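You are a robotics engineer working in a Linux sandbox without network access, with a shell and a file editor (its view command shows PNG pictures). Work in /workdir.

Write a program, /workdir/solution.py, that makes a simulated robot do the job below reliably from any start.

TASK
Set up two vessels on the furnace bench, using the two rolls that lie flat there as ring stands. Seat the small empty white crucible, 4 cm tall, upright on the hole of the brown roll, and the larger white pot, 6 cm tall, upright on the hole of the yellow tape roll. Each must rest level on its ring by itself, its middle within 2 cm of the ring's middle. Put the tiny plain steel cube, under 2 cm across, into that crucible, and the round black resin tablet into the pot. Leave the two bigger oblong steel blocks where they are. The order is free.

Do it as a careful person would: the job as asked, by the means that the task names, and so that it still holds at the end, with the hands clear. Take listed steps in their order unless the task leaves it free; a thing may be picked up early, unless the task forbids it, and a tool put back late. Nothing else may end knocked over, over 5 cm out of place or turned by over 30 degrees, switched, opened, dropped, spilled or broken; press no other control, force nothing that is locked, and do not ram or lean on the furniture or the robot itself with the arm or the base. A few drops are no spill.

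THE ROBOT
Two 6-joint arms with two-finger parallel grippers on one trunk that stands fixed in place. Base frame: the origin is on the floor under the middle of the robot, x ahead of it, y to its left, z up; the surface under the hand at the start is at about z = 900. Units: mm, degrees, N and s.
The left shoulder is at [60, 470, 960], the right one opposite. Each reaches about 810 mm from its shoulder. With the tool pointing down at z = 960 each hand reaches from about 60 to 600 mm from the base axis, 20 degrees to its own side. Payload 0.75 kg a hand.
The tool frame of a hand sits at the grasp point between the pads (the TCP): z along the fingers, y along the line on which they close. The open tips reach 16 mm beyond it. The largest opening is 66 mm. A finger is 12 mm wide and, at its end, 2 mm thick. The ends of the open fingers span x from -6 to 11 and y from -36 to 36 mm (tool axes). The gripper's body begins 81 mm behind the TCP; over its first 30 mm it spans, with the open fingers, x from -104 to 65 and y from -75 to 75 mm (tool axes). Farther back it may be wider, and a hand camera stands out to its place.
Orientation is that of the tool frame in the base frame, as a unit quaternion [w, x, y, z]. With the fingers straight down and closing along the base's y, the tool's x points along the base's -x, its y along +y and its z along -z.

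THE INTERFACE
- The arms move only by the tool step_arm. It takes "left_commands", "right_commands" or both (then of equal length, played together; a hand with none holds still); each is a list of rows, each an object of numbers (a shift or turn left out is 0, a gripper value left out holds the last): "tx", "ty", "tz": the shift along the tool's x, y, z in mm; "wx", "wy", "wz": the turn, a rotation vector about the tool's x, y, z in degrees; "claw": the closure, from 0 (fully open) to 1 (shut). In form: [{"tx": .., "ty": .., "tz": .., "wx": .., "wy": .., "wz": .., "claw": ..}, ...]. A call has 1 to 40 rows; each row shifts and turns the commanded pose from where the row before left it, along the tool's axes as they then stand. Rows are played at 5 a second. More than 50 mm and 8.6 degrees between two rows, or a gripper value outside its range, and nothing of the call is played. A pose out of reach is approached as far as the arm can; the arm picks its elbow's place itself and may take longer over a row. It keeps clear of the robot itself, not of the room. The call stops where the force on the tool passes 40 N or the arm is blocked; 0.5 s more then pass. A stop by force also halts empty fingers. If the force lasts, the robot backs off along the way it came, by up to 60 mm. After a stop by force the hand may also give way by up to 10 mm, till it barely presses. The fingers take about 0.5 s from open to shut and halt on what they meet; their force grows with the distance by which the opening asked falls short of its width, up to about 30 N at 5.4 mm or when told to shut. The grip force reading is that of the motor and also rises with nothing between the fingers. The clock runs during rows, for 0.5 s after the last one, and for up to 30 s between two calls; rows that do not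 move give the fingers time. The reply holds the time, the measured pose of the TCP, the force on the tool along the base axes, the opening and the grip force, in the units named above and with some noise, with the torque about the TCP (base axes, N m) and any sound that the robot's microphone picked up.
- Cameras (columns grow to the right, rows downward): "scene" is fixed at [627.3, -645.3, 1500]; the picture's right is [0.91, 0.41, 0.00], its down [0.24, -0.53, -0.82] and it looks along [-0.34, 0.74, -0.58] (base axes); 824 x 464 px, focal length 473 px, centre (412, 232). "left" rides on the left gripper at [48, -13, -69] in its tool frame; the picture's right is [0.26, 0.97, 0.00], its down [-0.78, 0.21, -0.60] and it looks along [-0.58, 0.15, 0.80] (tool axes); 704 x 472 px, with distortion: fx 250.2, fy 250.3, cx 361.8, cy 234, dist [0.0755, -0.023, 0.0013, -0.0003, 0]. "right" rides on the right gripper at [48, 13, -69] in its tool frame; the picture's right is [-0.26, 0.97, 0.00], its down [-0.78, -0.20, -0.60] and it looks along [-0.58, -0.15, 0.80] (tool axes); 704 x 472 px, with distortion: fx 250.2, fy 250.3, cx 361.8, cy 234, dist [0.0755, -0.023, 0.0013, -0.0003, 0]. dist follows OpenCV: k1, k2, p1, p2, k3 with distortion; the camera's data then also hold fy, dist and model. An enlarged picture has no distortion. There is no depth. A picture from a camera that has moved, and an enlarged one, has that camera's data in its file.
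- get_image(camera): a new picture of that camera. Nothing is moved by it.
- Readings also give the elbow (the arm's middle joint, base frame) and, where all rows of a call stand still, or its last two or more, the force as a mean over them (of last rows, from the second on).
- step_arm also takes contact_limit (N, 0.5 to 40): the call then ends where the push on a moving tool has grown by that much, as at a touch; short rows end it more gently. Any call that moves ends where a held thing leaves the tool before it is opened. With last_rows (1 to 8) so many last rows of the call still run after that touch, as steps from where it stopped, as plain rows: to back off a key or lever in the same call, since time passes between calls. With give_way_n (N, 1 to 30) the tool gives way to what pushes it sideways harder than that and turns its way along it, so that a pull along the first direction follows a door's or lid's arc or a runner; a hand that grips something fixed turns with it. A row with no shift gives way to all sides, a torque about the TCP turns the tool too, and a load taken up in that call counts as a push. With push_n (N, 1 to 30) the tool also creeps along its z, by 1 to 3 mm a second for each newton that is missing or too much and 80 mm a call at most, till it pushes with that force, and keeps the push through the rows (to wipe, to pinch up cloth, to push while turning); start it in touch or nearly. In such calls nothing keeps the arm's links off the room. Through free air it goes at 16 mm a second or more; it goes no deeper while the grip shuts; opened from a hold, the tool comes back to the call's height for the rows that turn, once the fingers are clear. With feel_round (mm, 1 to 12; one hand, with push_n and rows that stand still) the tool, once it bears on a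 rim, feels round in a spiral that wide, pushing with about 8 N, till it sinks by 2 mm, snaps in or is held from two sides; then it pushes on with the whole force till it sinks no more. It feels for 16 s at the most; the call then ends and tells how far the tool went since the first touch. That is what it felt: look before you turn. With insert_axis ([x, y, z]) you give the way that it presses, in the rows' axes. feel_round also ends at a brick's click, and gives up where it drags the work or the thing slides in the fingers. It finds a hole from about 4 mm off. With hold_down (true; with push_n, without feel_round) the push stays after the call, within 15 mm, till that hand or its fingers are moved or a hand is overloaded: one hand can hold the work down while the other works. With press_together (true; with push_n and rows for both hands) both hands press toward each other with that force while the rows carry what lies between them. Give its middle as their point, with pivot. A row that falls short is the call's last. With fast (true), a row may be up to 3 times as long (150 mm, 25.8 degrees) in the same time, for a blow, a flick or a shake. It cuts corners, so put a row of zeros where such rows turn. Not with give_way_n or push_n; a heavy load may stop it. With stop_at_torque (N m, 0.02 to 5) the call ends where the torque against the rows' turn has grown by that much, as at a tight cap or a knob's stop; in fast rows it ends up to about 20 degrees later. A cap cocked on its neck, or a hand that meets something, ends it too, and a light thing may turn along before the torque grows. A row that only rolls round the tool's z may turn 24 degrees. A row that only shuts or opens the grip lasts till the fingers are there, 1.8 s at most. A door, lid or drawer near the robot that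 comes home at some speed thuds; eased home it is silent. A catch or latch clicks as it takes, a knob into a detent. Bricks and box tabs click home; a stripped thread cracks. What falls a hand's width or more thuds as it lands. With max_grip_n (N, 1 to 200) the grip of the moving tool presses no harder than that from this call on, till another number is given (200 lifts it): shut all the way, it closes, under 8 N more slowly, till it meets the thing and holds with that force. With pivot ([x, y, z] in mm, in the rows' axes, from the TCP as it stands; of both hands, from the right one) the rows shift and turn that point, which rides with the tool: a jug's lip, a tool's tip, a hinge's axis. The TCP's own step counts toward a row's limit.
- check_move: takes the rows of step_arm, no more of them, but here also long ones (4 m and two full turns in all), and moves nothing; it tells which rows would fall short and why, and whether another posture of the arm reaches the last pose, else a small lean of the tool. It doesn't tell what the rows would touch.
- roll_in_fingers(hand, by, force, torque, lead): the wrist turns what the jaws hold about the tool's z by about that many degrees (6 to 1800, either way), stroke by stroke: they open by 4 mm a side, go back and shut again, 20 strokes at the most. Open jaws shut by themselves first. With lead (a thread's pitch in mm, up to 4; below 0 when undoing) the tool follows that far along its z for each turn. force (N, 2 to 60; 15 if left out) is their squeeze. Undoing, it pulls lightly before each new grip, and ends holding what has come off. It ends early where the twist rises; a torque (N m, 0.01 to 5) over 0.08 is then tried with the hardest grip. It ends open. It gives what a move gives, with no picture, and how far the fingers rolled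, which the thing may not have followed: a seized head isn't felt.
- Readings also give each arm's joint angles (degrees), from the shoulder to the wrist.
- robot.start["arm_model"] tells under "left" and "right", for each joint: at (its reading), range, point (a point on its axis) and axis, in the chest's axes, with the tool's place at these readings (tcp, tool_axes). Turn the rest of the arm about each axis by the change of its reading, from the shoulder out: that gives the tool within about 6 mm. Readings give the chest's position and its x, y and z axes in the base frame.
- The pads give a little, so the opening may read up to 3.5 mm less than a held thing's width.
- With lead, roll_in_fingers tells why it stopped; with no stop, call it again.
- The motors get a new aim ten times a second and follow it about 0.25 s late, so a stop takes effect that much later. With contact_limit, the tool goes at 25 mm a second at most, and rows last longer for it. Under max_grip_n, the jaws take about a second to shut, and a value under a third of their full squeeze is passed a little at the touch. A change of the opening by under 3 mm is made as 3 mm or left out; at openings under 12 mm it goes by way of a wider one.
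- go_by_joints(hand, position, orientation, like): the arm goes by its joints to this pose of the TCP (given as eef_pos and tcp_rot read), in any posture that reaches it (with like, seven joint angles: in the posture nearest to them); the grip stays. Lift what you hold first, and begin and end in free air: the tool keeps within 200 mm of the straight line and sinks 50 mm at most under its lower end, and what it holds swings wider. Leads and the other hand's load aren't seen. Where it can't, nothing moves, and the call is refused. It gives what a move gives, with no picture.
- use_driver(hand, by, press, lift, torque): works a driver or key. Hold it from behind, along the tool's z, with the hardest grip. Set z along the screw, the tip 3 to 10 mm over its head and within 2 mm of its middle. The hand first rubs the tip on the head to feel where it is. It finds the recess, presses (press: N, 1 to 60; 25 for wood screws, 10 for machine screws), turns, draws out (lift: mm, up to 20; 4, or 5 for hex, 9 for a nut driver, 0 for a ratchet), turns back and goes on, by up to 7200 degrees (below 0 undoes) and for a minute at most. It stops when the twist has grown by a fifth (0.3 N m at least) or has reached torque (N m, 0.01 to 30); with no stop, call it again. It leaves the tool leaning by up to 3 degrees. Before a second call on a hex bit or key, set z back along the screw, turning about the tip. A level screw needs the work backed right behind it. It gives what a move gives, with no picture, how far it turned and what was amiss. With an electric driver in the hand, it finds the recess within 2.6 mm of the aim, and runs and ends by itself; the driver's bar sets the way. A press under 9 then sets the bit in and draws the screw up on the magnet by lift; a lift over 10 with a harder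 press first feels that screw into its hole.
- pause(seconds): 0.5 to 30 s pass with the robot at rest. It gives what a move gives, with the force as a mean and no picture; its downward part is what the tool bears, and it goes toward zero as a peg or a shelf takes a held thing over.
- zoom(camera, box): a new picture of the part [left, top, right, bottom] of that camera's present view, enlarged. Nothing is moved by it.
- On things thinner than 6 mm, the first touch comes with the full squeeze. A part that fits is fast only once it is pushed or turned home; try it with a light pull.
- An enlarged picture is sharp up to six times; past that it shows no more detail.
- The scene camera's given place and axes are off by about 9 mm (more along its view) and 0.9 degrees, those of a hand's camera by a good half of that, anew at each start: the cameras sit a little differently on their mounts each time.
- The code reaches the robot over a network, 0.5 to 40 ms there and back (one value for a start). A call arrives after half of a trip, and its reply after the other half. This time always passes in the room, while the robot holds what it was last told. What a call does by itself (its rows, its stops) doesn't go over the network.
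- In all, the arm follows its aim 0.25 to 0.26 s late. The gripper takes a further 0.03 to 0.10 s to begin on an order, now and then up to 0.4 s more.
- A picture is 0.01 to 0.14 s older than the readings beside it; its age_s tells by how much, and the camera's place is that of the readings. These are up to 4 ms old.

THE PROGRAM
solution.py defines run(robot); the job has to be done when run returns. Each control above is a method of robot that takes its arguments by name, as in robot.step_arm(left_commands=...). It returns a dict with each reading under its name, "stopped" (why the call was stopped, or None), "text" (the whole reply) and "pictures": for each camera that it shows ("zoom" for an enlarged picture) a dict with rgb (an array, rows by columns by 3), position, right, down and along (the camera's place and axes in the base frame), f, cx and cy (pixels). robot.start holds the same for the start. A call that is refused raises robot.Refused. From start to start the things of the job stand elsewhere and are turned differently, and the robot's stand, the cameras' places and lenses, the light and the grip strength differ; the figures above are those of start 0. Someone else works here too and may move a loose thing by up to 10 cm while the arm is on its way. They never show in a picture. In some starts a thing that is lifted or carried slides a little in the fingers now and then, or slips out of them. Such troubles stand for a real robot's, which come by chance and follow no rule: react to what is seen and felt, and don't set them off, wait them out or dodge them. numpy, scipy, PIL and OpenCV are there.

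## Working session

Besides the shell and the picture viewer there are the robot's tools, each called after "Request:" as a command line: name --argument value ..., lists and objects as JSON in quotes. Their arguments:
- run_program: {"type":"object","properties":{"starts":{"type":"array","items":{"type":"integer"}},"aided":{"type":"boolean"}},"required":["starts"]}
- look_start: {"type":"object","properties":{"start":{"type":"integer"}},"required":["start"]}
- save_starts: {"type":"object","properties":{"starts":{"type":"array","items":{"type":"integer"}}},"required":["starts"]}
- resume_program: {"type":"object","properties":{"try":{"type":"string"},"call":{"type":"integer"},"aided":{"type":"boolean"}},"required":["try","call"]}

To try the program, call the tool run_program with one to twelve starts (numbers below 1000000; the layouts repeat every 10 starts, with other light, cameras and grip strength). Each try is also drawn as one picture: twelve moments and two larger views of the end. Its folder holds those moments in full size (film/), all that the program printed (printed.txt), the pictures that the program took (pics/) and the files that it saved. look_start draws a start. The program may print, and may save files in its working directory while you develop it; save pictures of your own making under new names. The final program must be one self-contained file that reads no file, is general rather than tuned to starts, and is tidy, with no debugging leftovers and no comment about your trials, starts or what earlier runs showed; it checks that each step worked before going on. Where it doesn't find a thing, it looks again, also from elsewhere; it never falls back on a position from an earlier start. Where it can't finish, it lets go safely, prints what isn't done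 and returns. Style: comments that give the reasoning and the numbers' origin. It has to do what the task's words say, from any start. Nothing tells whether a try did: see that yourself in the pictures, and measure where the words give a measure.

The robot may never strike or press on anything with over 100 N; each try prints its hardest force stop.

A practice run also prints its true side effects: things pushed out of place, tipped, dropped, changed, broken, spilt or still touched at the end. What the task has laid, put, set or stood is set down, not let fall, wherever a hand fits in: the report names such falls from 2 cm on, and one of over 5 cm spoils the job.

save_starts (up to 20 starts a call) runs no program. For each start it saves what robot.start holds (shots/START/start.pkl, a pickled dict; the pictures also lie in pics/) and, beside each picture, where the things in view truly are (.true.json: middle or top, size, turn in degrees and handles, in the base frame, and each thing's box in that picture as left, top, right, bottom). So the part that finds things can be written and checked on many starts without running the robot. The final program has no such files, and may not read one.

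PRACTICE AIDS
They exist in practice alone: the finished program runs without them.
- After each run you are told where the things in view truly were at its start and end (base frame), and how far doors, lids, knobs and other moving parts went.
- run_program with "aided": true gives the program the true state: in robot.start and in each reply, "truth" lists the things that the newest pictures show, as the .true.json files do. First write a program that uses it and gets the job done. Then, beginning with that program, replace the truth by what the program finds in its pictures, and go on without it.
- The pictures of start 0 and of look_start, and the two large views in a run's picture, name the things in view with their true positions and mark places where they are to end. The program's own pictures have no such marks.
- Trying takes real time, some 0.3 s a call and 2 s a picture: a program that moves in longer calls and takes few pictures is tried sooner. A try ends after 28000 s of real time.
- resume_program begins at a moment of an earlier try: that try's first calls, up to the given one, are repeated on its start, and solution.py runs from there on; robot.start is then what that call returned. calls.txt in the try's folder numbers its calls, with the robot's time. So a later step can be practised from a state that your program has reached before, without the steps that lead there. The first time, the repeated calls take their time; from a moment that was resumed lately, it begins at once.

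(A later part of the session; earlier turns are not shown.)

Request:
run_program --starts '[0,1,3,8]' --aided true

```text
start 0: the program ran to its end; ended at 199 s after 152 calls; force stops 0; side effects: none; picture: runs/014_start0/film.png
truly, at the start (base frame, mm): crucible middle [427.0, -158.0, 920.0], turned 56.0 degrees; emery cloth roll middle [548.0, 8.0, 920.0], turned 18.0 degrees; dosing pot middle [382.0, 197.0, 930.0], turned 55.0 degrees; tape roll middle [305.0, 89.0, 925.0], turned -178.0 degrees; steel section middle [456.0, -287.0, 907.0], turned -49.0 degrees; resin tablet middle [419.0, -68.0, 911.0], turned -46.0 degrees; steel test block middle [340.0, -159.0, 908.0], turned -100.0 degrees; steel test block middle [340.0, -9.0, 908.0], turned -80.0 degrees; curing oven door middle [439.0, 383.0, 1207.0], turned to 0.0 degrees (shut 0.0, open 110.0); glued stud pair middle [320.0, 400.0, 938.0], turned 90.0 degrees; quench furnace drop gate middle [638.0, -220.0, 1083.0], slid to 0.0 (shut 0.0, open 122.0); quench pot middle [635.0, -220.0, 968.0], turned 90.0 degrees; quench furnace lid middle [681.0, -220.0, 1166.0], turned to -0.0 degrees (shut 0.0, open 100.0)
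truly, at the end (base frame, mm): crucible middle [548.0, 6.0, 945.0], turned 7.0 degrees; emery cloth roll middle [548.0, 6.0, 920.0], turned 18.0 degrees; dosing pot middle [306.0, 88.0, 980.0], turned -5.0 degrees; tape roll middle [305.0, 88.0, 925.0], turned -178.0 degrees; resin tablet middle [303.0, 92.0, 965.0], turned -38.0 degrees; glued stud pair middle [330.0, 500.0, 938.0], turned 90.0 degrees; glued stud pair middle [320.0, 400.0, 938.0], turned 90.0 degrees; curing oven door middle [439.0, 383.0, 1207.0], turned to 0.0 degrees (shut 0.0, open 110.0); quench furnace heat switch middle [505.0, -422.0, 966.0], turned to 0.0 degrees (shut 0.0, open 90.0); steel test block middle [340.0, -159.0, 908.0], turned -100.0 degrees
truly, parts that move: curing oven door turns from 0 (shut) to 110 (open) degrees: 0 at the start, 0 to 0 on the way, 0 at the end; quench furnace drop gate slides from 0 (shut) to 122 (open) mm: 0 at the start, 0 to 0 on the way, 0 at the end; quench furnace lid turns from 0 (shut) to 100 (open) degrees: -0 at the start, -0 to -0 on the way, -0 at the end; curing oven power switch turns from 0 (shut) to 90 (open) degrees: 0 at the start, 0 to 0 on the way, 0 at the end; quench furnace heat switch turns from 0 (shut) to 90 (open) degrees: 0 at the start, 0 to 0 on the way, 0 at the end; curing oven heat dial turns from 0 (shut) to 180 (open) degrees: 0 at the start, 0 to 0 on the way, 0 at the end
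right hand: the cube to the crucible
from near by, the cube lies otherwise than was thought
right hand: the cube to the crucible
right hand: the crucible to the brown roll
right hand: the crucible to the brown roll
left hand: the pot to the yellow roll
left hand: the tablet to the pot
Both vessels are seated and filled.
calls 153 real 377 cpu 42

start 1: the program ran to its end; ended at 223 s after 140 calls; force stops 0; side effects: none; picture: runs/014_start1/film.png
truly, at the start (base frame, mm): crucible middle [277.0, -429.0, 920.0], turned -3.0 degrees; emery cloth roll middle [448.0, -209.0, 920.0], turned -65.0 degrees; dosing pot middle [323.0, 202.0, 930.0], turned -91.0 degrees; tape roll middle [397.0, 13.0, 925.0], turned 161.0 degrees; steel section middle [499.0, -374.0, 907.0], turned 83.0 degrees; resin tablet middle [274.0, -86.0, 911.0], turned 164.0 degrees; curing oven door middle [439.0, 383.0, 1207.0], turned to 0.0 degrees (shut 0.0, open 110.0); glued stud pair middle [330.0, 500.0, 938.0], turned 90.0 degrees; glued stud pair middle [320.0, 400.0, 938.0], turned 90.0 degrees; curing oven heat dial middle [435.0, 451.0, 962.0], turned to -0.0 degrees (shut 0.0, open 180.0); curing oven power switch middle [435.0, 569.0, 962.0], turned to -0.0 degrees (shut 0.0, open 90.0); steel test block middle [340.0, -240.0, 908.0], turned -100.0 degrees; quench furnace heat switch middle [505.0, -422.0, 966.0], turned to -0.0 degrees (shut 0.0, open 90.0); steel test block middle [340.0, -90.0, 908.0], turned -80.0 degrees; quench furnace drop gate middle [638.0, -220.0, 1083.0], slid to 0.0 (shut 0.0, open 122.0); quench furnace lid middle [681.0, -220.0, 1166.0], turned to -0.0 degrees (shut 0.0, open 100.0)
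truly, at the end (base frame, mm): crucible middle [450.0, -209.0, 945.0], turned -18.0 degrees; emery cloth roll middle [450.0, -209.0, 920.0], turned -65.0 degrees; dosing pot middle [398.0, 11.0, 980.0], turned -87.0 degrees; tape roll middle [397.0, 12.0, 925.0], turned 161.0 degrees; steel section middle [451.0, -208.0, 939.0], turned 88.0 degrees; resin tablet middle [395.0, 13.0, 965.0], turned 168.0 degrees; glued stud pair middle [330.0, 500.0, 938.0], turned 90.0 degrees; glued stud pair middle [320.0, 400.0, 938.0], turned 90.0 degrees; curing oven door middle [439.0, 383.0, 1207.0], turned to 0.0 degrees (shut 0.0, open 110.0); quench furnace heat switch middle [505.0, -422.0, 966.0], turned to -0.0 degrees (shut 0.0, open 90.0); steel test block middle [340.0, -240.0, 908.0], turned -100.0 degrees
truly, parts that move: curing oven door turns from 0 (shut) to 110 (open) degrees: 0 at the start, 0 to 0 on the way, 0 at the end; curing oven heat dial turns from 0 (shut) to 180 (open) degrees: -0 at the start, -0 to -0 on the way, -0 at the end; curing oven power switch turns from 0 (shut) to 90 (open) degrees: -0 at the start, -0 to -0 on the way, -0 at the end; quench furnace heat switch turns from 0 (shut) to 90 (open) degrees: -0 at the start, -0 to -0 on the way, -0 at the end; quench furnace drop gate slides from 0 (shut) to 122 (open) mm: 0 at the start, 0 to 0 on the way, 0 at the end; quench furnace lid turns from 0 (shut) to 100 (open) degrees: -0 at the start, -0 to -0 on the way, -0 at the end
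right hand: the cube to the crucible
from near by, the cube lies otherwise than was thought
right hand: the cube to the crucible
right hand: the crucible to the brown roll
left hand: the tablet to the pot
left hand: the pot to the yellow roll
Both vessels are seated and filled.
calls 141 real 387 cpu 47

start 3: the program ran to its end; ended at 230 s after 165 calls; force stops 0; side effects: none; picture: runs/014_start3/film.png
truly, at the start (base frame, mm): crucible middle [429.0, -288.0, 920.0], turned 62.0 degrees; emery cloth roll middle [621.0, -3.0, 920.0], turned -109.0 degrees; dosing pot middle [424.0, 269.0, 930.0], turned 17.0 degrees; tape roll middle [484.0, 40.0, 925.0], turned 0.0 degrees; steel section middle [541.0, -267.0, 907.0], turned -10.0 degrees; resin tablet middle [415.0, -129.0, 911.0], turned -94.0 degrees; steel test block middle [390.0, -188.0, 908.0], turned -100.0 degrees; steel test block middle [390.0, -38.0, 908.0], turned -80.0 degrees; curing oven door middle [489.0, 333.0, 1207.0], turned to 0.0 degrees (shut 0.0, open 110.0); glued stud pair middle [370.0, 350.0, 938.0], turned 90.0 degrees; glued stud pair middle [380.0, 450.0, 938.0], turned 90.0 degrees
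truly, at the end (base frame, mm): crucible middle [621.0, -2.0, 945.0], turned 6.0 degrees; emery cloth roll middle [621.0, -2.0, 920.0], turned -108.0 degrees; dosing pot middle [485.0, 40.0, 980.0], turned -17.0 degrees; tape roll middle [484.0, 40.0, 925.0], turned 0.0 degrees; steel section middle [620.0, -2.0, 937.0], turned 170.0 degrees; resin tablet middle [488.0, 39.0, 965.0], turned -66.0 degrees; glued stud pair middle [380.0, 450.0, 938.0], turned 90.0 degrees; glued stud pair middle [370.0, 350.0, 938.0], turned 90.0 degrees; curing oven door middle [489.0, 333.0, 1207.0], turned to 0.0 degrees (shut 0.0, open 110.0); quench furnace heat switch middle [555.0, -472.0, 966.0], turned to 0.0 degrees (shut 0.0, open 90.0); steel test block middle [390.0, -188.0, 908.0], turned -100.0 degrees
truly, parts that move: curing oven door turns from 0 (shut) to 110 (open) degrees: 0 at the start, 0 to 0 on the way, 0 at the end; curing oven heat dial turns from 0 (shut) to 180 (open) degrees: 0 at the start, 0 to 0 on the way, 0 at the end; curing oven power switch turns from 0 (shut) to 90 (open) degrees: 0 at the start, 0 to 0 on the way, 0 at the end; quench furnace drop gate slides from 0 (shut) to 122 (open) mm: 0 at the start, 0 to 0 on the way, 0 at the end; quench furnace heat switch turns from 0 (shut) to 90 (open) degrees: 0 at the start, 0 to 0 on the way, 0 at the end; quench furnace lid turns from 0 (shut) to 100 (open) degrees: -0 at the start, -0 to -0 on the way, -0 at the end
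right hand: the cube to the crucible
from near by, the cube lies otherwise than was thought
right hand: the cube to the crucible
from near by, the cube lies otherwise than was thought
right hand: the cube to the crucible
the cube is not where it was
right hand: the cube to the crucible
right hand: the crucible to the brown roll
left hand: the tablet to the pot
left hand: the pot to the yellow roll
Both vessels are seated and filled.
calls 166 real 418 cpu 48

start 8: the program ran to its end; ended at 405 s after 215 calls; force stops 0; side effects: none; picture: runs/014_start8/film.png
truly, at the start (base frame, mm): crucible middle [503.0, -239.0, 920.0], turned -175.0 degrees; emery cloth roll middle [630.0, 40.0, 920.0], turned -8.0 degrees; dosing pot middle [497.0, 323.0, 930.0], turned -165.0 degrees; tape roll middle [456.0, 168.0, 925.0], turned 31.0 degrees; steel section middle [379.0, -139.0, 907.0], turned -143.0 degrees; resin tablet middle [399.0, 1.0, 911.0], turned 81.0 degrees; curing oven door middle [539.0, 333.0, 1207.0], turned to 0.0 degrees (shut 0.0, open 110.0); glued stud pair middle [420.0, 350.0, 938.0], turned 90.0 degrees; steel test block middle [440.0, -86.0, 908.0], turned -100.0 degrees; steel test block middle [440.0, 64.0, 908.0], turned -80.0 degrees; glued stud pair middle [430.0, 450.0, 938.0], turned 90.0 degrees; curing oven heat dial middle [535.0, 401.0, 962.0], turned to -0.0 degrees (shut 0.0, open 180.0)
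truly, at the end (base frame, mm): crucible middle [630.0, 40.0, 944.0], turned 123.0 degrees; emery cloth roll middle [630.0, 40.0, 920.0], turned -8.0 degrees; dosing pot middle [457.0, 168.0, 980.0], turned 173.0 degrees; tape roll middle [456.0, 168.0, 925.0], turned 31.0 degrees; resin tablet middle [460.0, 171.0, 965.0], turned 110.0 degrees; glued stud pair middle [430.0, 450.0, 938.0], turned 90.0 degrees; glued stud pair middle [420.0, 350.0, 938.0], turned 90.0 degrees; curing oven door middle [539.0, 333.0, 1207.0], turned to 0.0 degrees (shut 0.0, open 110.0); curing oven power switch middle [535.0, 519.0, 962.0], turned to -0.0 degrees (shut 0.0, open 90.0); curing oven heat dial middle [535.0, 401.0, 962.0], turned to -0.0 degrees (shut 0.0, open 180.0); quench furnace heat switch middle [605.0, -472.0, 966.0], turned to -0.0 degrees (shut 0.0, open 90.0)
truly, parts that move: curing oven door turns from 0 (shut) to 110 (open) degrees: 0 at the start, 0 to 0 on the way, 0 at the end; curing oven heat dial turns from 0 (shut) to 180 (open) degrees: -0 at the start, -0 to -0 on the way, -0 at the end; curing oven power switch turns from 0 (shut) to 90 (open) degrees: -0 at the start, -0 to -0 on the way, -0 at the end; quench furnace drop gate slides from 0 (shut) to 122 (open) mm: 0 at the start, 0 to 0 on the way, 0 at the end; quench furnace lid turns from 0 (shut) to 100 (open) degrees: -0 at the start, -0 to -0 on the way, -0 at the end; quench furnace heat switch turns from 0 (shut) to 90 (open) degrees: -0 at the start, -0 to -0 on the way, -0 at the end
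right hand: the cube to the crucible
from near by, the cube lies otherwise than was thought
right hand: the cube to the crucible
right hand: the crucible to the brown roll
left hand: the pot to a free spot
right hand: the tablet to the pot
left hand: the pot to the yellow roll
Both vessels are seated and filled.
calls 216 real 699 cpu 79
```

```bash
cd /workdir/runs; sed -n 1,200p 014_start0/trace.txt | cut -c1-190 | grep -v "^[0-9]* *true" | sed -n 18,112p
```

```text
12 LOOK right 250 cube 0.70/66 | new [] | dtool [1.1 -0.8 0.5 0. -0. -0.]
13 MOVE right 4 to [450.8 -280.8 949.6] az -36 t 20 miss [-0.1 0.6 0.5 -0.1 -0. 0.1] q [99. -19. 64. 79.] F 6 
14 LOOK right 250 cube 0.75/73 | new [] | dtool [0.2 -0.3 0.2 -0. -0.1 0.]
15 MOVE right 6 to [457.7 -285.9 926.1] az -36 t 20 miss [-0.9 1.2 0.2 -0.1 0. 0.2] q [100. -19. 60. 79.] F 5 
16 LOOK right 250 cube 0.75/88 | new [] | dtool [0.2 -0.4 0.4 0. 0. -0.]
17 CLAW right 0.0 -> 15.2 14.4
18 MOVE right 6 to [455.4 -285. 950.9] az -36 t 20 miss [-0.2 1.6 -0.2 0.1 0.1 -0.4] q [98. -18. 64. 78.] F 9 
19 LOOK right 250 cube 0.69/86 | new [] | dtool [-0. -0.1 -0. -0. 0. -0.1]
19  held [0. -0.3 -0.6 0.2 3.9 0.1]
20 MOVE right 20 to [430.1 -155.1 986.5] az 30 t 10 miss [-2.2 0.4 -2.2 -0.3 -0. -0.3] q [81. 0. 71. 12.] F 17 
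21 LOOK right 250 crucib 0.68/205; tablet 0.80/98; block 0.94/18; cube 0.56/91 | new [] | dtool [-0.3 0.2 0.2 -0.4 0.1 -0.1]
21  held [0.4 -0.4 -0.4 0.8 3.6 -0.3]
22 MOVE right 2 to [430. -155.4 976.4] az 30 t 10 miss [2.3 -1.3 1.3 -0.1 0.1 0.2] q [82. 1. 69. 11.] F 6 
23 MOVE right 1 to [430. -155.4 976.4] az 30 t 10 miss [0.1 0.1 -2.4 -0. 0.1 0.2] q [83. 1. 69. 11.] F 19 
24 MOVE right 1 to [430. -155.4 976.4] az 30 t 10 miss [-0.1 -0.2 1.1 -0.2 0. 0.2] q [82. 1. 69. 11.] F 9 
25 LOOK right 250 crucib 0.63/213; tablet 0.76/95; cube 0.59/94 | new [] | dtool [-0.3 -0.3 0.9 -0.1 0.1 -0.]
25  held [0.4 -0.4 -0.2 0.8 3.8 -0.5]
26 MOVE right 5 to [429.9 -155.6 953.2] az 30 t 10 miss [-0.4 -0.2 2.3 0.3 0.2 -0.] q [85. 1. 65. 11.] F 6 
27 MOVE right 1 to [429.9 -155.6 953.2] az 30 t 10 miss [-0.4 -0.5 0.4 0.2 0.2 -0.] q [86. 1. 65. 11.] F 7 
28 LOOK right 250 crucib 0.75/228; tablet 0.70/70; cube 0.94/34 | new [] | dtool [-0.2 -0.3 -0.4 -0.1 0.2 -0.1]
28  held [0.5 -0.4 -0.1 0.6 4.3 -0.7]
29 MOVE right 3 to [429.9 -155.5 947.2] az 30 t 10 miss [0.8 0.2 -0.7 0.1 0. 0.] q [86. 1. 63. 11.] F 7 
30 CLAW right 18.7 -> 18.2 0.0
31 CLAW right 7.0 -> 6.8 0.0
32 MOVE right 9 to [423.7 -158.8 988.6] az 30 t 10 miss [0.9 1. -0.6 0. -0.2 0.2] q [83. 0. 70. 12.] F 9 
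33 LOOK right 250 crucib 0.60/210; tablet 0.75/97; block 0.96/23 | new [] | dtool [-0.2 0.4 -0.1 -0.1 -0. -0.1]
33  INSIDE cube 1 votes 1
33 ## right hand: the crucible to the brown roll
34 CLAW right 66.0 -> 65.7 0.1
35 MOVE right 10 to [418.8 -192.7 975.6] az 75 t 45 miss [-1.5 -1.4 -1.5 0. 0.4 0.] q [114. 56. 44. -86.] F 4 
36 LOOK right 250 brown 0.73/149; pot 0.43/42?; crucib 0.62/213; tablet 0.76/54; block 0.95/20; second 0.80/94 | new [] | dtool [1.4 -2.2 -1. -0.3 -0.6 -0.5]
36  INSIDE cube 0 votes 1
37 MOVE right 5 to [423.3 -179. 961.5] az 75 t 45 miss [-0. 1.9 2.4 0. -0.2 0.1] q [112. 57. 42. -86.] F 12 
38 MOVE right 1 to [423.3 -179. 961.5] az 75 t 45 miss [-0. 0.8 0.3 0.2 -0.2 0.] q [113. 58. 42. -87.] F 5 
39 LOOK right 250 brown 0.70/157; pot 0.49/41; crucib 0.63/249; tablet 0.78/50; block 0.94/18; second 0.82/93 | new [] | dtool [0. -0.3 -0. -0. -0. -0.2]
39  INSIDE cube 0 votes 1
40 MOVE right 5 to [428. -162.1 943.9] az 75 t 45 miss [-0.5 -0.3 0.1 0.1 -0.1 0.2] q [111. 60. 39. -89.] F 12 
41 LOOK right 250 brown 0.58/137; pot 0.52/42; crucib 0.61/297; tablet 0.69/36; second 0.90/91 | new [] | dtool [-0. -0.3 -0. -0. -0.1 -0.1]
41  INSIDE cube 0 votes 1
42 CLAW right 0.0 -> 41.4 14.8
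43 MOVE right 6 to [427.6 -166.2 968.7] az 75 t 45 miss [1.7 -1.8 -0.5 -0.3 0.1 -0.2] q [110. 55. 42. -83.] F 10 
44 LOOK right 250 tablet 0.40/20; yellow 0.95/21; brown 0.54/100; crucib 0.58/275; block 0.87/79; second 0.88/25 | new [] | dtool [-0.1 -0.2 0.1 0.2 0.2 0.]
44  INSIDE cube 0 votes 1
44  held [-0.5 0.1 -0.7 -0. -1.4 0.8]
45 MOVE right 15 to [539.1 5.8 1000.1] az 30 t 44 miss [-2.5 3.6 -4.7 -0.1 0.1 0.1] q [51. -15. 48. 26.] F 27 
46 LOOK right 250 crucib 0.05/262?; brown 1.00/256 | new [] | dtool [-1.6 2.3 2.1 0.5 -0.3 0.1]
46  held [-0.5 0.1 -0.7 -0. -1.4 0.8]
47 MOVE right 4 to [542.5 7.5 983.9] az 30 t 45 miss [1.9 -2.5 -2.1 -0.4 0.4 -0.1] q [54. -15. 44. 26.] F 16 
48 MOVE right 1 to [542.5 7.5 983.9] az 30 t 45 miss [1.2 -0.8 -0.5 -0.2 -0. -0.2] q [54. -16. 44. 27.] F 25 
49 MOVE right 1 to [542.5 7.5 983.9] az 30 t 45 miss [0.1 0.4 -2.1 0.2 0.1 -0.1] q [54. -16. 43. 27.] F 21 
50 MOVE right 1 to [542.5 7.5 983.9] az 30 t 45 miss [-0.2 0.1 0.2 -0.1 0.2 0.1] q [54. -16. 44. 26.] F 9 
51 LOOK right 250 brown 1.00/298; crucib 0.53/273 | new [] | dtool [-0.1 0.3 -0. 0. -0.1 -0.]
51  INSIDE cube 0 votes 1
51  held [-3.3 0.2 -6.6 -0.7 0.1 -0.7]
52 MOVE right 4 to [546.1 9.4 966.8] az 30 t 45 miss [0.2 0. 0.9 0.3 0.2 0.2] q [55. -16. 42. 27.] F 7 
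53 LOOK right 250 brown 0.93/305; crucib 0.51/231 | new [] | dtool [0.4 -0. 0.3 0. -0. -0.1]
53  INSIDE cube 0 votes 1
53  held [-3.4 0.1 -6.4 -0.6 -0. -0.5]
54 MOVE right 7 to [545.9 9.2 951.8] az 30 t 45 miss [1.2 1.8 9. 0.7 -1. 0.3] q [56. -18. 39. 29.] F 18 
56 LOOK right 250 brown 0.88/302; crucib 0.50/210 | new [] | dtool [0. -0.3 -0.5 0.1 -0. -0.1]
56  INSIDE cube 0 votes 1
56  held [-4.4 -0. -7.5 -0.5 0.7 -0.2]
57 CLAW right 59.2 -> 58.9 0.0
58 MOVE right 9 to [519.4 -5.9 991.9] az 30 t 46 miss [0.2 -0.8 -0.6 -0.1 -0.1 -0.1] q [66. -20. 38. 31.] F 23 
59 LOOK right 250 brown 0.75/253; crucib 0.89/180 | new [] | dtool [-0.4 -0.7 0. -0. 0.1 -0.]
59  INSIDE cube 0 votes 1
59 ## right hand: the crucible to the brown roll
60 CLAW right 66.0 -> 65.7 0.1
61 MOVE right 1 to [516. -9. 998.2] az 31 t 48 miss [0.5 0.1 1.6 0. -0.3 -0.1] q [69. -21. 35. 32.] F 24 
62 LOOK right 250 brown 0.81/247; crucib 0.92/179 | new [] | dtool [-0.2 0.1 -0.6 -0. 0.1 0.]
62  INSIDE cube 0 votes 1
63 MOVE right 5 to [528.6 -1.3 984.8] az 31 t 48 miss [-1.7 1.1 1.7 0. -0.3 0.2] q [66. -20. 35. 31.] F 19 
64 MOVE right 1 to [528.6 -1.3 984.8] az 31 t 48 miss [-0.1 -0.4 1.5 0.2 -0.2 0.2] q [66. -20. 35. 31.] F 12 
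65 LOOK right 250 brown 0.71/246; crucib 0.81/200 | new [] | dtool [-0.1 -0. 0.3 0.1 -0. -0.]
65  INSIDE cube 0 votes 1
66 MOVE right 6 to [544.6 8.3 968.1] az 31 t 48 miss [-1.5 -0.8 0.5 0.2 0.1 0.2] q [61. -19. 35. 30.] F 23 
67 MOVE right 1 to [544.6 8.3 968.1] az 31 t 48 miss [0.2 0.4 -0.3 0.2 -0. 0.2] q [60. -19. 35. 30.] F 22 
68 LOOK right 250 brown 0.91/281; crucib 0.66/239 | new [] | dtool [-0. 0.2 0.3 0. 0. -0.]
68  INSIDE cube 0 votes 1
69 CLAW right 0.0 -> 41.4 14.0
70 MOVE right 6 to [541.7 6.3 993.] az 30 t 48 miss [1.2 -0.1 -4. -0.6 0.4 -0.4] q [57. -18. 40. 28.] F 8 
71 LOOK right 250 brown 0.26/281; crucib 0.66/274 | new [] | dtool [0. -0. 0. -0. -0. -0.]
71  INSIDE cube 0 votes 1
71  held [0. 0.2 -0.8 -0. 1.9 0.5]
72 MOVE right 1 to [540.3 5.9 1000.1] az 30 t 47 miss [0.6 -0.2 0.9 0.1 0.1 0.2] q [55. -17. 42. 27.] F 9 
73 LOOK right 250 brown 0.30/274; crucib 0.62/273 | new [] | dtool [0. -0. 0. -0. -0. -0.]
73  INSIDE cube 0 votes 1
73  held [0. 0.2 -0.9 0.1 1.8 0.6]
74 LOOK scene 1286 yellow 0.96/50; brown 0.75/20; crucib 0.75/20; tablet 0.74/89; block 0.93/96; second 0.86/79 | new [] | dtool 
74  INSIDE cube 0 votes 1
75 MOVE right 3 to [541.8 6.6 990.1] az 30 t 47 miss [-0.9 0.3 0.8 -0.2 0.4 0.2] q [57. -18. 41. 28.] F 8 
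76 LOOK right 250 brown 0.97/276; crucib 0.65/271 | new [] | dtool [0.8 2.2 -1.6 0.1 -0.1 -0.]
76  INSIDE cube 0 votes 1
76  held [0. 0.2 -0.9 0.1 1.8 0.7]
77 MOVE right 1 to [542. 6.6 990.] az 30 t 47 miss [1.1 1.9 -0.9 0.1 -0.2 0.] q [57. -18. 41. 28.] F 16 
```

```bash
cd /workdir/runs; cut -c1-200 014_start3/trace.txt | sed -n 1,48p; grep -h INSIDE 014_start*/trace.txt | awk '{printf "%s:%s:%s:%s  ", $1,$3,$4,$6} END{print ""}'
```

```text
0 LOOK scene 476 | new ['yellow roll', 'brown roll', 'crucible', 'tablet', 'block', 'second block', 'stud', 'second stud'] | dtool 
1 LOOK scene 1111 yellow 0.98/108; brown 0.97/236; crucib 0.75/171; tablet 0.91/74; block 0.89/97; second 0.85/82 | new ['cube'] | dtool 
2 LOOK scene 1364 yellow 0.98/261; brown 0.97/288; tablet 0.88/91; block 0.89/65; second 0.84/101 | new [] | dtool 
3 LOOK scene 1700 yellow 0.97/87; stud 0.84/103; second 0.89/84 | new ['pot'] | dtool 
3 LOOK left 250 yellow 0.98/108; brown 0.92/108; crucib 0.75/16; tablet 0.96/45; block 0.63/89; second 0.88/48; stud 0.90/51; second 0.88/49 | new [] | dtool [-1.2 -2.3 0.3 1.5 -1.5 1.5]
3 LOOK right 250 brown 0.91/87; crucib 0.83/12; tablet 0.93/28; block 0.66/35; second 0.68/28; cube 0.54/13 | new [] | dtool [1.7 1.4 1.3 0. -2.4 2.2]
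3 ## right hand: the cube to the crucible
4 MOVE left 14 to [220. 469.9 1120.] az -0 t 0 miss [-4.2 2.8 2.6 -1.4 -0.3 0.2] q [110. -4. 106. 4.] F 9 
5 CLAW right 40.0 -> 40.0 0.0
6 MOVE right 27 to [515.9 -254.5 959.4] az 159 t 30 miss [-0.2 1. -0.9 0.7 0.4 -0.2] q [ 88. -26. 59. -110.] F 6 
7 LOOK right 250 brown 1.00/43; tablet 1.00/14; block 0.89/83; cube 0.77/57 | new [] | dtool [1.3 2.7 0.2 -0.9 -0.7 0.4]
7  true cube [541.0, -267.0, 907.0] tilt 0 z [900.0, 914.0] est [544.8 -266.5 907.2] lean 0.0
7 ## from near by, the cube lies otherwise than was thought
8 LOOK right 250 brown 1.00/42; tablet 1.00/14; block 0.88/83; cube 0.85/54 | new [] | dtool [0. -0.1 -0.1 0. 0. -0.]
8  true cube [541.0, -267.0, 907.0] tilt 0 z [900.0, 914.0] est [545.9 -267.6 908.1] lean 0.0
9 MOVE right 9 to [495.5 -243. 997.2] az 159 t 30 miss [-0.2 -0.3 -3.1 -0.1 0.5 -0.1] q [ 87. -25. 65. -111.] F 10 
9 ## right hand: the cube to the crucible
10 CLAW right 38.0 -> 37.0 0.1
11 MOVE right 2 to [513.1 -255.1 958.3] az 159 t 35 miss [-0.1 0.9 3.9 0.3 -0.3 0.2] q [ 93. -33. 56. -104.] F 8 
12 LOOK right 250 brown 1.00/44; block 0.81/48; cube 0.85/52 | new [] | dtool [1.1 0.5 0.6 -0.3 0.2 0.4]
12  true cube [541.0, -267.0, 907.0] tilt 0 z [900.0, 914.0] est [545.8 -267.3 908.] lean 0.0
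12 ## from near by, the cube lies otherwise than was thought
13 LOOK right 250 brown 1.00/46; block 0.79/47; cube 0.86/51 | new [] | dtool [0.1 0.1 -0.1 0. 0. 0.]
13  true cube [541.0, -267.0, 907.0] tilt 0 z [900.0, 914.0] est [545.8 -267. 907.9] lean 0.0
13 ## right hand: the cube to the crucible
14 CLAW right 38.0 -> 37.0 0.0
15 MOVE right 1 to [513. -254.4 958.1] az 159 t 35 miss [0.8 0.2 0.4 -0. -0. 0.1] q [ 93. -33. 56. -103.] F 6 
16 LOOK right 250 brown 1.00/41; block 0.74/39; cube 0.15/53? | new [] | dtool [0. 0.4 -0.2 0.1 0.1 0.]
17 LOOK scene 1234 yellow 1.00/21; brown 0.95/143; crucib 0.76/189; block 0.92/13 | new [] | dtool 
17 ## the cube is not where it was
18 LOOK right 250 brown 1.00/41; block 0.74/39 | new [] | dtool [0. 0.1 -0.2 0. 0. 0.]
19 LOOK scene 1348 brown 1.00/63; crucib 0.78/205; block 0.79/14 | new [] | dtool 
20 MOVE right 4 to [499.2 -165.3 996.9] az 150 t 15 miss [-1.6 -0.6 1.1 -0.1 -0.5 -0.7] q [ 55. -12. 88. -107.] F 27 
21 LOOK right 250 brown 0.95/348; crucib 0.64/221; tablet 0.97/78; second 0.82/84 | new ['cube'] | dtool [-0.1 1. -1.1 -0.1 0.2 -0.2]
21 ## right hand: the cube to the crucible
22 CLAW right 38.0 -> 37.0 0.0
23 MOVE right 3 to [495.5 -215.6 966.2] az 166 t 20 miss [-1.1 -0.9 -6. -0.5 0.6 0.1] q [ 82. -14. 66. -123.] F 22 
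24 LOOK right 250 yellow 1.00/25; brown 1.00/51; tablet 0.87/39; block 0.75/123; cube 0.95/57 | new [] | dtool [0.2 -0.4 -0.2 0.1 0.3 -0.]
24  true cube [515.0, -221.0, 907.0] tilt 0 z [900.0, 914.0] est [517.3 -221.3 907.6] lean 0.0
25 MOVE right 3 to [502.4 -218.1 947.4] az 167 t 20 miss [0.3 -1.3 1.4 0.2 0. -0.1] q [ 83. -14. 63. -123.] F 6 
26 LOOK right 250 yellow 1.00/11; brown 1.00/41; tablet 0.78/40; block 0.78/134; cube 0.90/72 | new [] | dtool [0.1 -0.2 0. 0. 0. 0.1]
26  true cube [515.0, -221.0, 907.0] tilt 0 z [900.0, 914.0] est [517.8 -221.6 907.8] lean 0.0
27 MOVE right 6 to [511. -220.1 923.8] az 167 t 20 miss [1.9 1.4 2. 0.3 -0.5 0.2] q [ 83. -14. 59. -123.] F 8 
28 MOVE right 1 to [511. -220.1 923.8] az 167 t 20 miss [-0.2 0.1 -0.7 -0. 0.1 -0.] q [ 84. -14. 60. -123.] F 5 
29 LOOK right 250 tablet 1.00/19; block 0.88/104; cube 0.83/90 | new [] | dtool [-0. -0.1 -0.5 -0.3 -0.2 -0.]
29  true cube [515.0, -221.0, 907.0] tilt 0 z [900.0, 914.0] est [518. -221.6 907.8] lean 0.0
30 CLAW right 0.0 -> 15.2 14.8
31 MOVE right 6 to [507. -220.4 946.5] az 167 t 20 miss [0.3 -0.6 -3.6 -0. 0.3 0.] q [ 82. -13. 64. -124.] F 11 
33:cube:1:1  36:cube:0:1  39:cube:0:1  41:cube:0:1  44:cube:0:1  51:cube:0:1  53:cube:0:1  56:cube:0:1  59:cube:0:1  62:cube:0:1  65:cube:0:1  68:cube:0:1  71:cube:0:1  73:cube:0:1  74:cube:0:1  76:cube:0:1  79:cube:0:1  84:cube:0:1  89:cube:0:1  92:cube:0:1  95:cube:0:1  139:cube:0:1  142:cube:0:1  144:cube:0:1  149:cube:0:1  149:tablet:1:1  151:cube:0:1  152:tablet:0:1  48:cube:1:1  51:cube:0:1  53:cube:0:1  55:cube:0:1  58:cube:0:1  60:cube:0:1  62:cube:0:1  65:cube:0:1  68:cube:0:1  71:cube:0:1  75:cube:0:1  80:cube:0:1  84:cube:0:1  88:cube:0:1  91:cube:0:1  103:tablet:1:1  106:tablet:0:1  109:tablet:0:1  111:tablet:0:1  114:tablet:0:1  116:tablet:0:1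  118:tablet:0:1  123:tablet:0:1  128:tablet:0:1  131:tablet:0:1  134:tablet:0:1  137:cube:0:1  137:tablet:0:1  139:cube:0:1  140:tablet:0:1  46:cube:1:1  49:cube:0:1  51:cube:0:1  53:cube:0:1  56:cube:0:1  58:cube:0:1  63:cube:0:1  68:cube:0:1  73:cube:0:1  78:cube:0:1  81:cube:0:1  84:cube:0:1  109:cube:0:1  114:cube:0:1  116:cube:0:1  123:cube:0:1  123:tablet:0:0  125:tablet:0:0  127:tablet:1:1  130:tablet:0:1  132:tablet:0:1  134:tablet:0:1  136:tablet:0:1  139:tablet:0:1  141:tablet:0:1  146:tablet:0:1  151:tablet:0:1  156:tablet:0:1  159:tablet:0:1  162:cube:0:1  162:tablet:0:1  164:cube:0:1  164:tablet:0:1  165:cube:0:1  165:tablet:0:1  30:cube:1:1  33:cube:0:1  35:cube:0:1  38:cube:0:1  41:cube:0:1  43:cube:0:1  46:cube:0:1  48:cube:0:1  51:cube:0:1  54:cube:0:1  110:cube:0:1  115:cube:0:1  119:cube:0:1  121:cube:0:1  126:cube:0:1  126:tablet:0:0  128:cube:0:1  128:tablet:0:0  131:cube:0:1  131:tablet:0:0  132:cube:0:1  132:tablet:0:0  135:tablet:0:0  137:cube:0:1  137:tablet:0:0  140:tablet:0:0  143:tablet:0:0  145:tablet:0:0  147:cube:0:1  147:tablet:0:0  149:cube:0:1  152:tablet:0:0  155:cube:0:1  158:cube:0:1  158:tablet:0:0  165:tablet:0:0  169:cube:0:1  169:tablet:0:0  172:tablet:0:0  175:tablet:0:0  177:tablet:0:0  180:tablet:0:0  182:tablet:0:0  185:tablet:0:0  188:tablet:0:0  191:cube:0:1  191:tablet:0:0  193:tablet:0:0  195:tablet:0:0  196:cube:0:1  199:cube:0:1  201:cube:0:1  201:tablet:0:0  203:cube:0:1  203:tablet:0:0  205:cube:0:1  207:cube:0:1  210:tablet:0:0  212:tablet:1:1  214:cube:0:1  215:tablet:0:1  
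```

```bash
cd /workdir/runs; cut -c1-170 014_start8/trace.txt | grep -v "INSIDE\|held\|  true" | awk '$1>=40 && $1<=150' | cut -c1-150
```

```text
40 MOVE right 6 to [502.7 -248.6 967.7] az 105 t 60 miss [-0.1 0.2 -0.1 -0.1 0.1 -0.] q [ 80. 59. 85. -112.] F 9 
41 LOOK right 250 brown 0.84/49; crucib 0.86/156; block 0.71/14 | new [] | dtool [0.2 -0.1 0. -0. -0.1 -0.1]
42 MOVE right 19 to [612.8 34.5 999.] az 45 t 61 miss [1.3 2.5 -0.7 -0.3 0.3 0.4] q [37. 6. 28. -6.] F 20 
43 LOOK right 250 brown 0.97/239; crucib 0.88/160 | new [] | dtool [-0.8 2.2 4.9 0.4 -0.6 0.]
44 MOVE right 3 to [615.7 38. 988.9] az 45 t 61 miss [-0. 0.3 4.5 0.5 -0.6 -0.1] q [37. 5. 27. -5.] F 32 
45 MOVE right 1 to [615.7 38. 988.9] az 45 t 61 miss [-0.4 0.2 1. -0.1 -0. -0.1] q [37. 5. 28. -5.] F 36 
46 LOOK right 250 brown 0.94/276; crucib 0.81/162 | new [] | dtool [0.2 0.4 -0.1 -0. 0. 0.]
47 MOVE right 4 to [619.2 41.6 971.8] az 45 t 60 miss [-0.5 0.1 -0.4 0.3 0.1 -0.1] q [36. 5. 27. -5.] F 30 
48 LOOK right 250 brown 0.82/279; crucib 0.84/109 | new [] | dtool [0.1 0. 0.6 -0. 0.1 -0.]
49 MOVE right 6 to [619.3 41.6 956.8] az 45 t 60 miss [0.6 0.3 8.5 0.6 -1. 0.1] q [37. 5. 25. -6.] F 20 
51 LOOK right 250 brown 0.81/314; crucib 0.82/96 | new [] | dtool [0. -0.1 -0.6 -0. 0. -0.]
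52 CLAW right 59.2 -> 59.6 0.1
53 MOVE right 10 to [591.6 14.1 986.4] az 45 t 61 miss [-1. -1.9 -3.6 0. 0.1 0.3] q [59. 10. 16. -11.] F 29 
54 LOOK right 250 brown 0.90/242; crucib 0.58/154 | new [] | dtool [-0.2 0.4 -0.3 -0.1 0.1 0.1]
54 ## left hand: the pot to a free spot
55 MOVE right 21 to [220. -470.1 1120.] az 0 t 0 miss [-6.7 -5.4 0.5 0. -2.2 -1.2] q [112. -0. 104. 1.] F 8 
56 CLAW left 28.0 -> 27.9 0.1
57 MOVE left 34 to [455.6 358.3 998.5] az 180 t 35 miss [0.7 -7.6 -2.8 -0.6 0.3 -0.2] q [116. 26. 39. 144.] F 15 
58 LOOK left 250 yellow 1.00/144; pot 0.77/254; stud 0.68/110 | new [] | dtool [-1.1 2.7 -0.5 1. -0.1 -0.6]
59 MOVE left 4 to [468.5 358.3 982.2] az 180 t 35 miss [1.8 -3.2 -0.3 0.1 0.2 -0.1] q [115. 26. 36. 143.] F 11 
60 MOVE left 1 to [468.5 358.3 982.2] az 180 t 35 miss [0.7 -1.4 -0.3 -0.2 -0.1 0.1] q [115. 26. 36. 143.] F 15 
61 LOOK left 250 yellow 1.00/104; pot 0.86/257; stud 0.61/143 | new [] | dtool [0. -0. -0.4 0.1 0.1 -0.]
62 MOVE left 5 to [482.9 358.2 961.8] az 180 t 35 miss [1.5 0.2 0.5 0.1 -0.1 -0.1] q [115. 27. 33. 143.] F 12 
63 MOVE left 1 to [482.9 358.2 961.8] az 180 t 35 miss [-0.8 -2. -2.3 -0.2 0.3 -0.1] q [115. 27. 32. 143.] F 12 
64 MOVE left 1 to [482.9 358.2 961.8] az 180 t 35 miss [-1.1 0.5 0.8 0.1 0.1 0.2] q [115. 27. 33. 142.] F 9 
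65 LOOK left 250 yellow 1.00/52; pot 0.78/283; stud 0.65/156 | new [] | dtool [0.2 -0. -1.3 -0.2 -0. -0.1]
66 MOVE left 1 to [482.9 358.1 961.8] az 180 t 35 miss [-0.6 -0.2 0.1 0.1 -0.1 -0.3] q [115. 28. 33. 142.] F 4 
67 LOOK left 250 yellow 1.00/52; pot 0.84/285; stud 0.61/153 | new [] | dtool [-0.3 -0.3 -0.1 0. -0. -0.]
68 CLAW left 0.0 -> 5.3 16.3
69 MOVE left 6 to [478.7 357.2 987.] az 180 t 35 miss [-1.4 -0.7 -0.2 0. 0.3 -0.2] q [113. 25. 37. 146.] F 9 
70 LOOK left 250 yellow 0.97/96; pot 0.81/188; stud 0.90/31 | new [] | dtool [-0.1 0.2 0.5 0.2 0. 0.2]
71 MOVE left 27 to [489.1 20.6 978.9] az 150 t 32 miss [4.6 2.4 0.6 0.3 -0.3 0.5] q [54. 20. 58. 154.] F 25 
72 LOOK left 250 brown 0.95/181; pot 0.90/185; block 0.91/34 | new [] | dtool [1. -0.8 0.7 -0.4 0.1 0.1]
73 MOVE left 3 to [490.6 19.8 968.9] az 150 t 32 miss [-3.1 -1.6 -2.1 0. 0. -0.3] q [56. 20. 57. 154.] F 8 
74 MOVE left 1 to [490.6 19.8 968.9] az 150 t 32 miss [-0.3 0. 0.5 0.2 0.2 0.] q [55. 20. 58. 154.] F 6 
75 LOOK left 250 brown 0.96/157; pot 0.87/186; block 0.91/47 | new [] | dtool [-0.5 0.1 -0.5 0. 0.2 0.]
76 MOVE left 1 to [490.7 19.6 968.8] az 150 t 32 miss [-0.4 -0.2 0. -0.2 -0.2 -0.] q [55. 20. 57. 154.] F 24 
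77 LOOK left 250 brown 0.99/154; pot 0.89/186; block 0.85/48 | new [] | dtool [0.5 -0.5 0.3 -0.1 0. -0.]
78 MOVE left 1 to [490.7 19.5 966.8] az 150 t 31 miss [0.8 -0. -1. 0.2 -0.2 -0.1] q [55. 20. 58. 155.] F 25 
79 MOVE left 1 to [490.7 19.5 966.8] az 150 t 31 miss [-0.7 0.6 -2. 0.4 0.3 -0.] q [54. 20. 58. 155.] F 8 
80 MOVE left 1 to [490.7 19.5 966.8] az 150 t 31 miss [0.1 -0.5 -1.5 -0.1 0.1 0.1] q [55. 20. 58. 155.] F 25 
81 MOVE left 1 to [490.7 19.5 966.8] az 150 t 31 miss [0.7 0.3 -1.4 0.2 -0.2 0.1] q [55. 20. 58. 154.] F 17 
82 LOOK left 250 brown 0.99/152; pot 0.90/185; block 0.92/53 | new [] | dtool [0.2 0. -0.1 -0. 0. 0.]
83 MOVE left 1 to [490.8 19.4 966.6] az 150 t 31 miss [1.1 -0.5 1.8 -0. -0.3 0.1] q [54. 20. 59. 155.] F 26 
84 MOVE left 1 to [490.8 19.4 966.6] az 150 t 31 miss [-0.4 -0.6 -2.5 0. 0. -0.2] q [54. 19. 58. 155.] F 21 
85 MOVE left 1 to [490.8 19.4 966.6] az 150 t 31 miss [-0.7 -0.2 -2.4 -0. 0.2 0.1] q [54. 19. 58. 155.] F 7 
86 MOVE left 1 to [490.8 19.4 966.6] az 150 t 31 miss [-0.7 0. -1.4 -0. 0.2 0.1] q [54. 19. 58. 155.] F 9 
87 LOOK left 250 brown 0.99/137; pot 0.90/185; block 0.91/53 | new [] | dtool [0.1 -0.1 -0.8 0. 0.1 0.]
88 MOVE left 1 to [490.8 19.4 966.6] az 150 t 31 miss [-0.1 -0.7 2.7 0.2 0.1 -0.3] q [53. 19. 59. 155.] F 23 
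89 MOVE left 1 to [490.8 19.4 966.6] az 150 t 31 miss [0.7 -0.2 2.8 0.2 -0.1 0.1] q [53. 20. 59. 155.] F 7 
90 MOVE left 1 to [490.8 19.4 966.6] az 150 t 31 miss [0.9 0.1 1.3 -0.3 0.1 0.1] q [54. 19. 59. 155.] F 24 
91 MOVE left 1 to [490.8 19.4 966.6] az 150 t 31 miss [-0.8 -1.2 -1.5 -0.2 0. -0.2] q [54. 19. 58. 155.] F 25 
92 LOOK left 250 brown 0.99/138; pot 0.89/185; block 0.86/51 | new [] | dtool [0.1 -0.2 0.4 -0.1 0. 0.]
93 MOVE left 6 to [490.8 19.4 951.5] az 150 t 31 miss [-0. -0.3 10.1 -0.8 -1.1 -0.3] q [57. 20. 55. 154.] F 19 
95 LOOK left 250 brown 0.99/140; pot 0.89/190; block 0.87/54 | new [] | dtool [-0.1 -0. 0.3 -0. 0. -0.]
96 CLAW left 20.0 -> 20.2 0.0
97 MOVE left 10 to [468.5 30.1 999.8] az 150 t 32 miss [-0.3 0.9 -2.1 0.4 -0.2 -0.1] q [61. 20. 58. 154.] F 20 
98 LOOK left 250 brown 0.99/118; pot 0.80/229; block 0.73/105; second 0.90/49 | new [] | dtool [0.9 0.2 0.5 0.1 -0.1 0.]
98 ## right hand: the tablet to the pot
99 MOVE left 38 to [220. 469.9 1120.] az 0 t 0 miss [-6.9 -0.2 -1.7 -0.7 -2. 0.1] q [111. 5. 105. -4.] F 12 
100 CLAW right 60.0 -> 59.6 0.0
101 MOVE right 18 to [381.2 -1.7 973.9] az 30 t 20 miss [-9.2 6.8 0.2 -0.6 -0.6 -0.1] q [63. -12. 67. 35.] F 9 
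102 LOOK right 250 yellow 0.77/35; brown 0.74/80; pot 0.75/146; crucib 0.35/66; tablet 0.81/117; block 0.75/157; second 0.85/91 | new [] | dtool [-0.1
103 MOVE right 6 to [387. 1.5 955.1] az 30 t 20 miss [-0.6 3.5 0.4 0. -0.2 -0.1] q [64. -11. 64. 34.] F 7 
104 MOVE right 1 to [387. 1.5 955.1] az 30 t 20 miss [0.7 0.3 -3.1 0. 0.3 -0.1] q [65. -11. 63. 33.] F 27 
105 MOVE right 1 to [387. 1.5 955.1] az 30 t 20 miss [-0.4 0.1 -1. 0.1 0.3 0.1] q [65. -11. 63. 33.] F 23 
106 LOOK right 250 yellow 0.92/12; brown 0.71/63; pot 0.68/176; crucib 0.38/72?; tablet 0.78/139; block 0.78/185; second 0.84/83 | new [] | dtool [-0.
107 MOVE right 5 to [394.3 5.7 931.6] az 30 t 20 miss [0.7 0. 1.7 0.1 -0.2 0.2] q [65. -11. 61. 33.] F 21 
108 MOVE right 1 to [394.3 5.7 931.6] az 30 t 20 miss [0.6 0.5 1.4 0.3 -0.4 0.1] q [65. -11. 60. 33.] F 4 
109 MOVE right 1 to [394.3 5.7 931.6] az 30 t 20 miss [-0.4 -0.9 0.6 -0.1 -0. -0.1] q [65. -11. 61. 33.] F 11 
110 LOOK right 250 brown 0.76/41; pot 0.49/188; crucib 0.54/72; tablet 0.84/163; block 0.81/204; second 0.81/89 | new [] | dtool [-0.4 0.2 0.3 0.1 0. 
111 CLAW right 0.0 -> 35.0 12.8
112 MOVE right 6 to [392.1 4.7 956.5] az 30 t 20 miss [-1.2 -1.3 -2.5 -0.4 0. 0.2] q [63. -11. 64. 33.] F 9 
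113 LOOK right 250 brown 0.77/61; pot 0.81/102; crucib 0.38/72?; tablet 0.85/139; block 0.78/202; second 0.80/25 | new [] | dtool [0.1 -0.2 -0.1 -0. -
114 MOVE right 8 to [479.1 -7.5 1012.8] az 45 t 30 miss [0.9 -1. -0.8 0.4 0.2 0.3] q [53. -2. 61. 5.] F 28 
115 LOOK right 250 yellow 0.99/189; brown 0.74/27; pot 0.54/275; crucib 0.57/53; tablet 0.87/136; second 0.87/84 | new [] | dtool [0.4 0.9 0.4 -0.4 0.
116 MOVE right 2 to [479.2 -7.5 1002.8] az 45 t 30 miss [-0.4 0.2 -2.4 -0.3 0.2 -0.2] q [56. -3. 58. 6.] F 31 
117 MOVE right 1 to [479.2 -7.5 1002.8] az 45 t 30 miss [-0.4 0.1 -2.2 -0.3 0.2 -0.1] q [56. -2. 58. 6.] F 25 
118 MOVE right 1 to [479.2 -7.5 1002.8] az 45 t 30 miss [-0.2 -0.5 -0.3 -0.2 -0.1 0.] q [56. -3. 58. 5.] F 31 
119 LOOK right 250 yellow 1.00/139; brown 0.90/40; pot 0.82/312; crucib 0.54/57; tablet 0.68/136; second 0.75/115 | new [] | dtool [-0.4 0.1 -0.1 0. -
120 MOVE right 5 to [479.1 -7.5 978.2] az 45 t 30 miss [0.4 -0.4 0.6 0.3 -0.3 0.] q [60. -2. 53. 5.] F 8 
121 LOOK right 250 yellow 1.00/77; brown 0.83/54; pot 0.77/293; crucib 0.48/64; tablet 0.78/80; second 0.69/173 | new [] | dtool [0. 0.4 0. 0. -0.1 0.
122 MOVE right 3 to [479. -7.6 972.2] az 45 t 30 miss [-1.2 -0.4 -2.6 -0.5 0.2 0.1] q [60. -2. 54. 5.] F 4 
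123 CLAW right 38.5 -> 39.2 0.1
124 CLAW right 18.0 -> 19.8 0.2
125 MOVE right 9 to [461.9 -23.5 1007.1] az 45 t 30 miss [1.9 0. 3.1 0.1 0. -0.] q [62. -3. 57. 6.] F 25 
126 LOOK right 250 yellow 1.00/103; brown 0.77/56; pot 0.76/310; crucib 0.54/35; second 0.82/146 | new [] | dtool [0.5 -0.4 0. 0. 0.1 0.]
127 MOVE right 3 to [425.8 -60.3 1053.2] az 45 t 30 miss [-2. -2.1 1.5 0.4 -0.4 -0.1] q [75. -3. 57. 7.] F 22 
128 LOOK right 250 yellow 0.97/108; brown 0.72/57; pot 0.82/205; crucib 0.56/41; block 0.97/31; second 0.77/95 | new [] | dtool [0.2 0. 0.2 -0.1 0.1 -
129 MOVE right 16 to [220. -470.1 1120.] az -0 t 0 miss [-5.4 -3.1 3.9 1.1 -1.7 0.3] q [112. 1. 104. -1.] F 7 
130 MOVE left 17 to [425.7 45.8 1053.2] az -45 t 30 miss [-4.9 1. -0.9 0.7 -0.2 -0.1] q [66. 9. 62. -8.] F 19 
131 LOOK left 250 yellow 0.90/67; brown 0.95/121; pot 0.65/198; crucib 0.54/41; block 0.64/91; second 0.92/51 | new [] | dtool [-0.4 0.1 1.6 -0.2 0.1 
132 LOOK scene 1450 yellow 1.00/146; brown 0.94/249; pot 0.87/267; crucib 0.87/139; block 0.85/124; second 0.86/94 | new [] | dtool 
133 MOVE left 16 to [220. 469.9 1120.] az -0 t 0 miss [0. 0.3 1.9 -0.8 -0.8 -0.3] q [109. 5. 105. -3.] F 6 
134 MOVE right 16 to [463.2 -73.2 1039.9] az 75 t 30 miss [-4.8 8.4 -12.5 -1. 1.1 0.4] q [64. 18. 66. -38.] F 24 
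135 LOOK right 250 brown 0.98/63; pot 0.81/203; block 0.93/14; second 0.85/59 | new [] | dtool [-0.3 0.1 0.1 -0. 0. -0.3]
136 MOVE right 8 to [399.9 -8.4 1039.9] az 30 t 30 miss [-0.4 2. -2.5 -0.2 -0.2 0.5] q [64. -16. 63. 33.] F 25 
137 LOOK right 250 yellow 0.99/167; brown 0.76/49; pot 0.77/197; crucib 0.60/42; block 0.58/113; second 0.82/112; stud 0.81/16 | new [] | dtool [-0.4 
138 MOVE right 17 to [220. -470.1 1120.] az -0 t 0 miss [-3.8 -1.2 1.7 0.9 -1.4 -0.1] q [112. 1. 104. -0.] F 10 
139 MOVE left 18 to [468.4 54.5 987.9] az -30 t 30 miss [-1.6 -8. -5.5 0.6 0.1 -0.2] q [65. 17. 56. -25.] F 22 
140 LOOK left 250 yellow 0.78/88; brown 0.90/61; pot 0.59/192; block 0.57/184; second 0.95/64 | new [] | dtool [-0.5 -0.3 -0.1 0.2 0.1 0.]
141 MOVE left 18 to [220. 469.9 1120.] az -0 t 0 miss [-2.7 1.8 -0.4 -0.9 -1.4 0.1] q [110. 4. 105. -2.] F 9 
142 MOVE right 17 to [448.4 -40.1 987.9] az 45 t 30 miss [-6.1 9.7 -12.4 -0.7 0.6 0.] q [74. -4. 49. 8.] F 20 
143 LOOK right 250 yellow 1.00/24; brown 0.84/37; pot 0.71/149; crucib 0.46/35; block 0.99/72; second 0.89/122 | new [] | dtool [-0.1 -0.1 -0.1 -0.1 -
144 MOVE right 24 to [382.9 -65.4 1054.9] az -90 t 15 miss [0.1 -1.6 -1.4 -0.4 0.2 0.3] q [59. 10. 85. 139.] F 27 
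145 LOOK right 250 pot 0.90/197; block 0.80/59 | new [] | dtool [-0.5 -0.3 -0.2 0.2 -0.2 -0.1]
146 MOVE right 28 to [542.5 -77.5 1016.1] az 75 t 45 miss [-0.1 0.6 -2.4 -0.2 0.8 0.3] q [61. 37. 56. -56.] F 25 
147 LOOK right 250 yellow 0.95/73; brown 0.83/151; pot 0.77/309; crucib 0.57/28 | new [] | dtool [-0.4 0.1 0.6 -0.1 0. -0.1]
148 MOVE right 8 to [515.5 -17.8 1056.1] az 30 t 45 miss [-1.1 0.5 2.5 -0.2 -0.3 0.3] q [58. -18. 48. 27.] F 26 
149 LOOK right 250 brown 0.86/187; crucib 0.60/97 | new [] | dtool [0.4 0.5 0. -0. 0. 0.]
150 MOVE right 19 to [220. -470.1 1120.] az 0 t 0 miss [-4.3 -3.6 -0.5 0.7 -1.7 -0.1] q [112. 0. 103. -1.] F 13 
```

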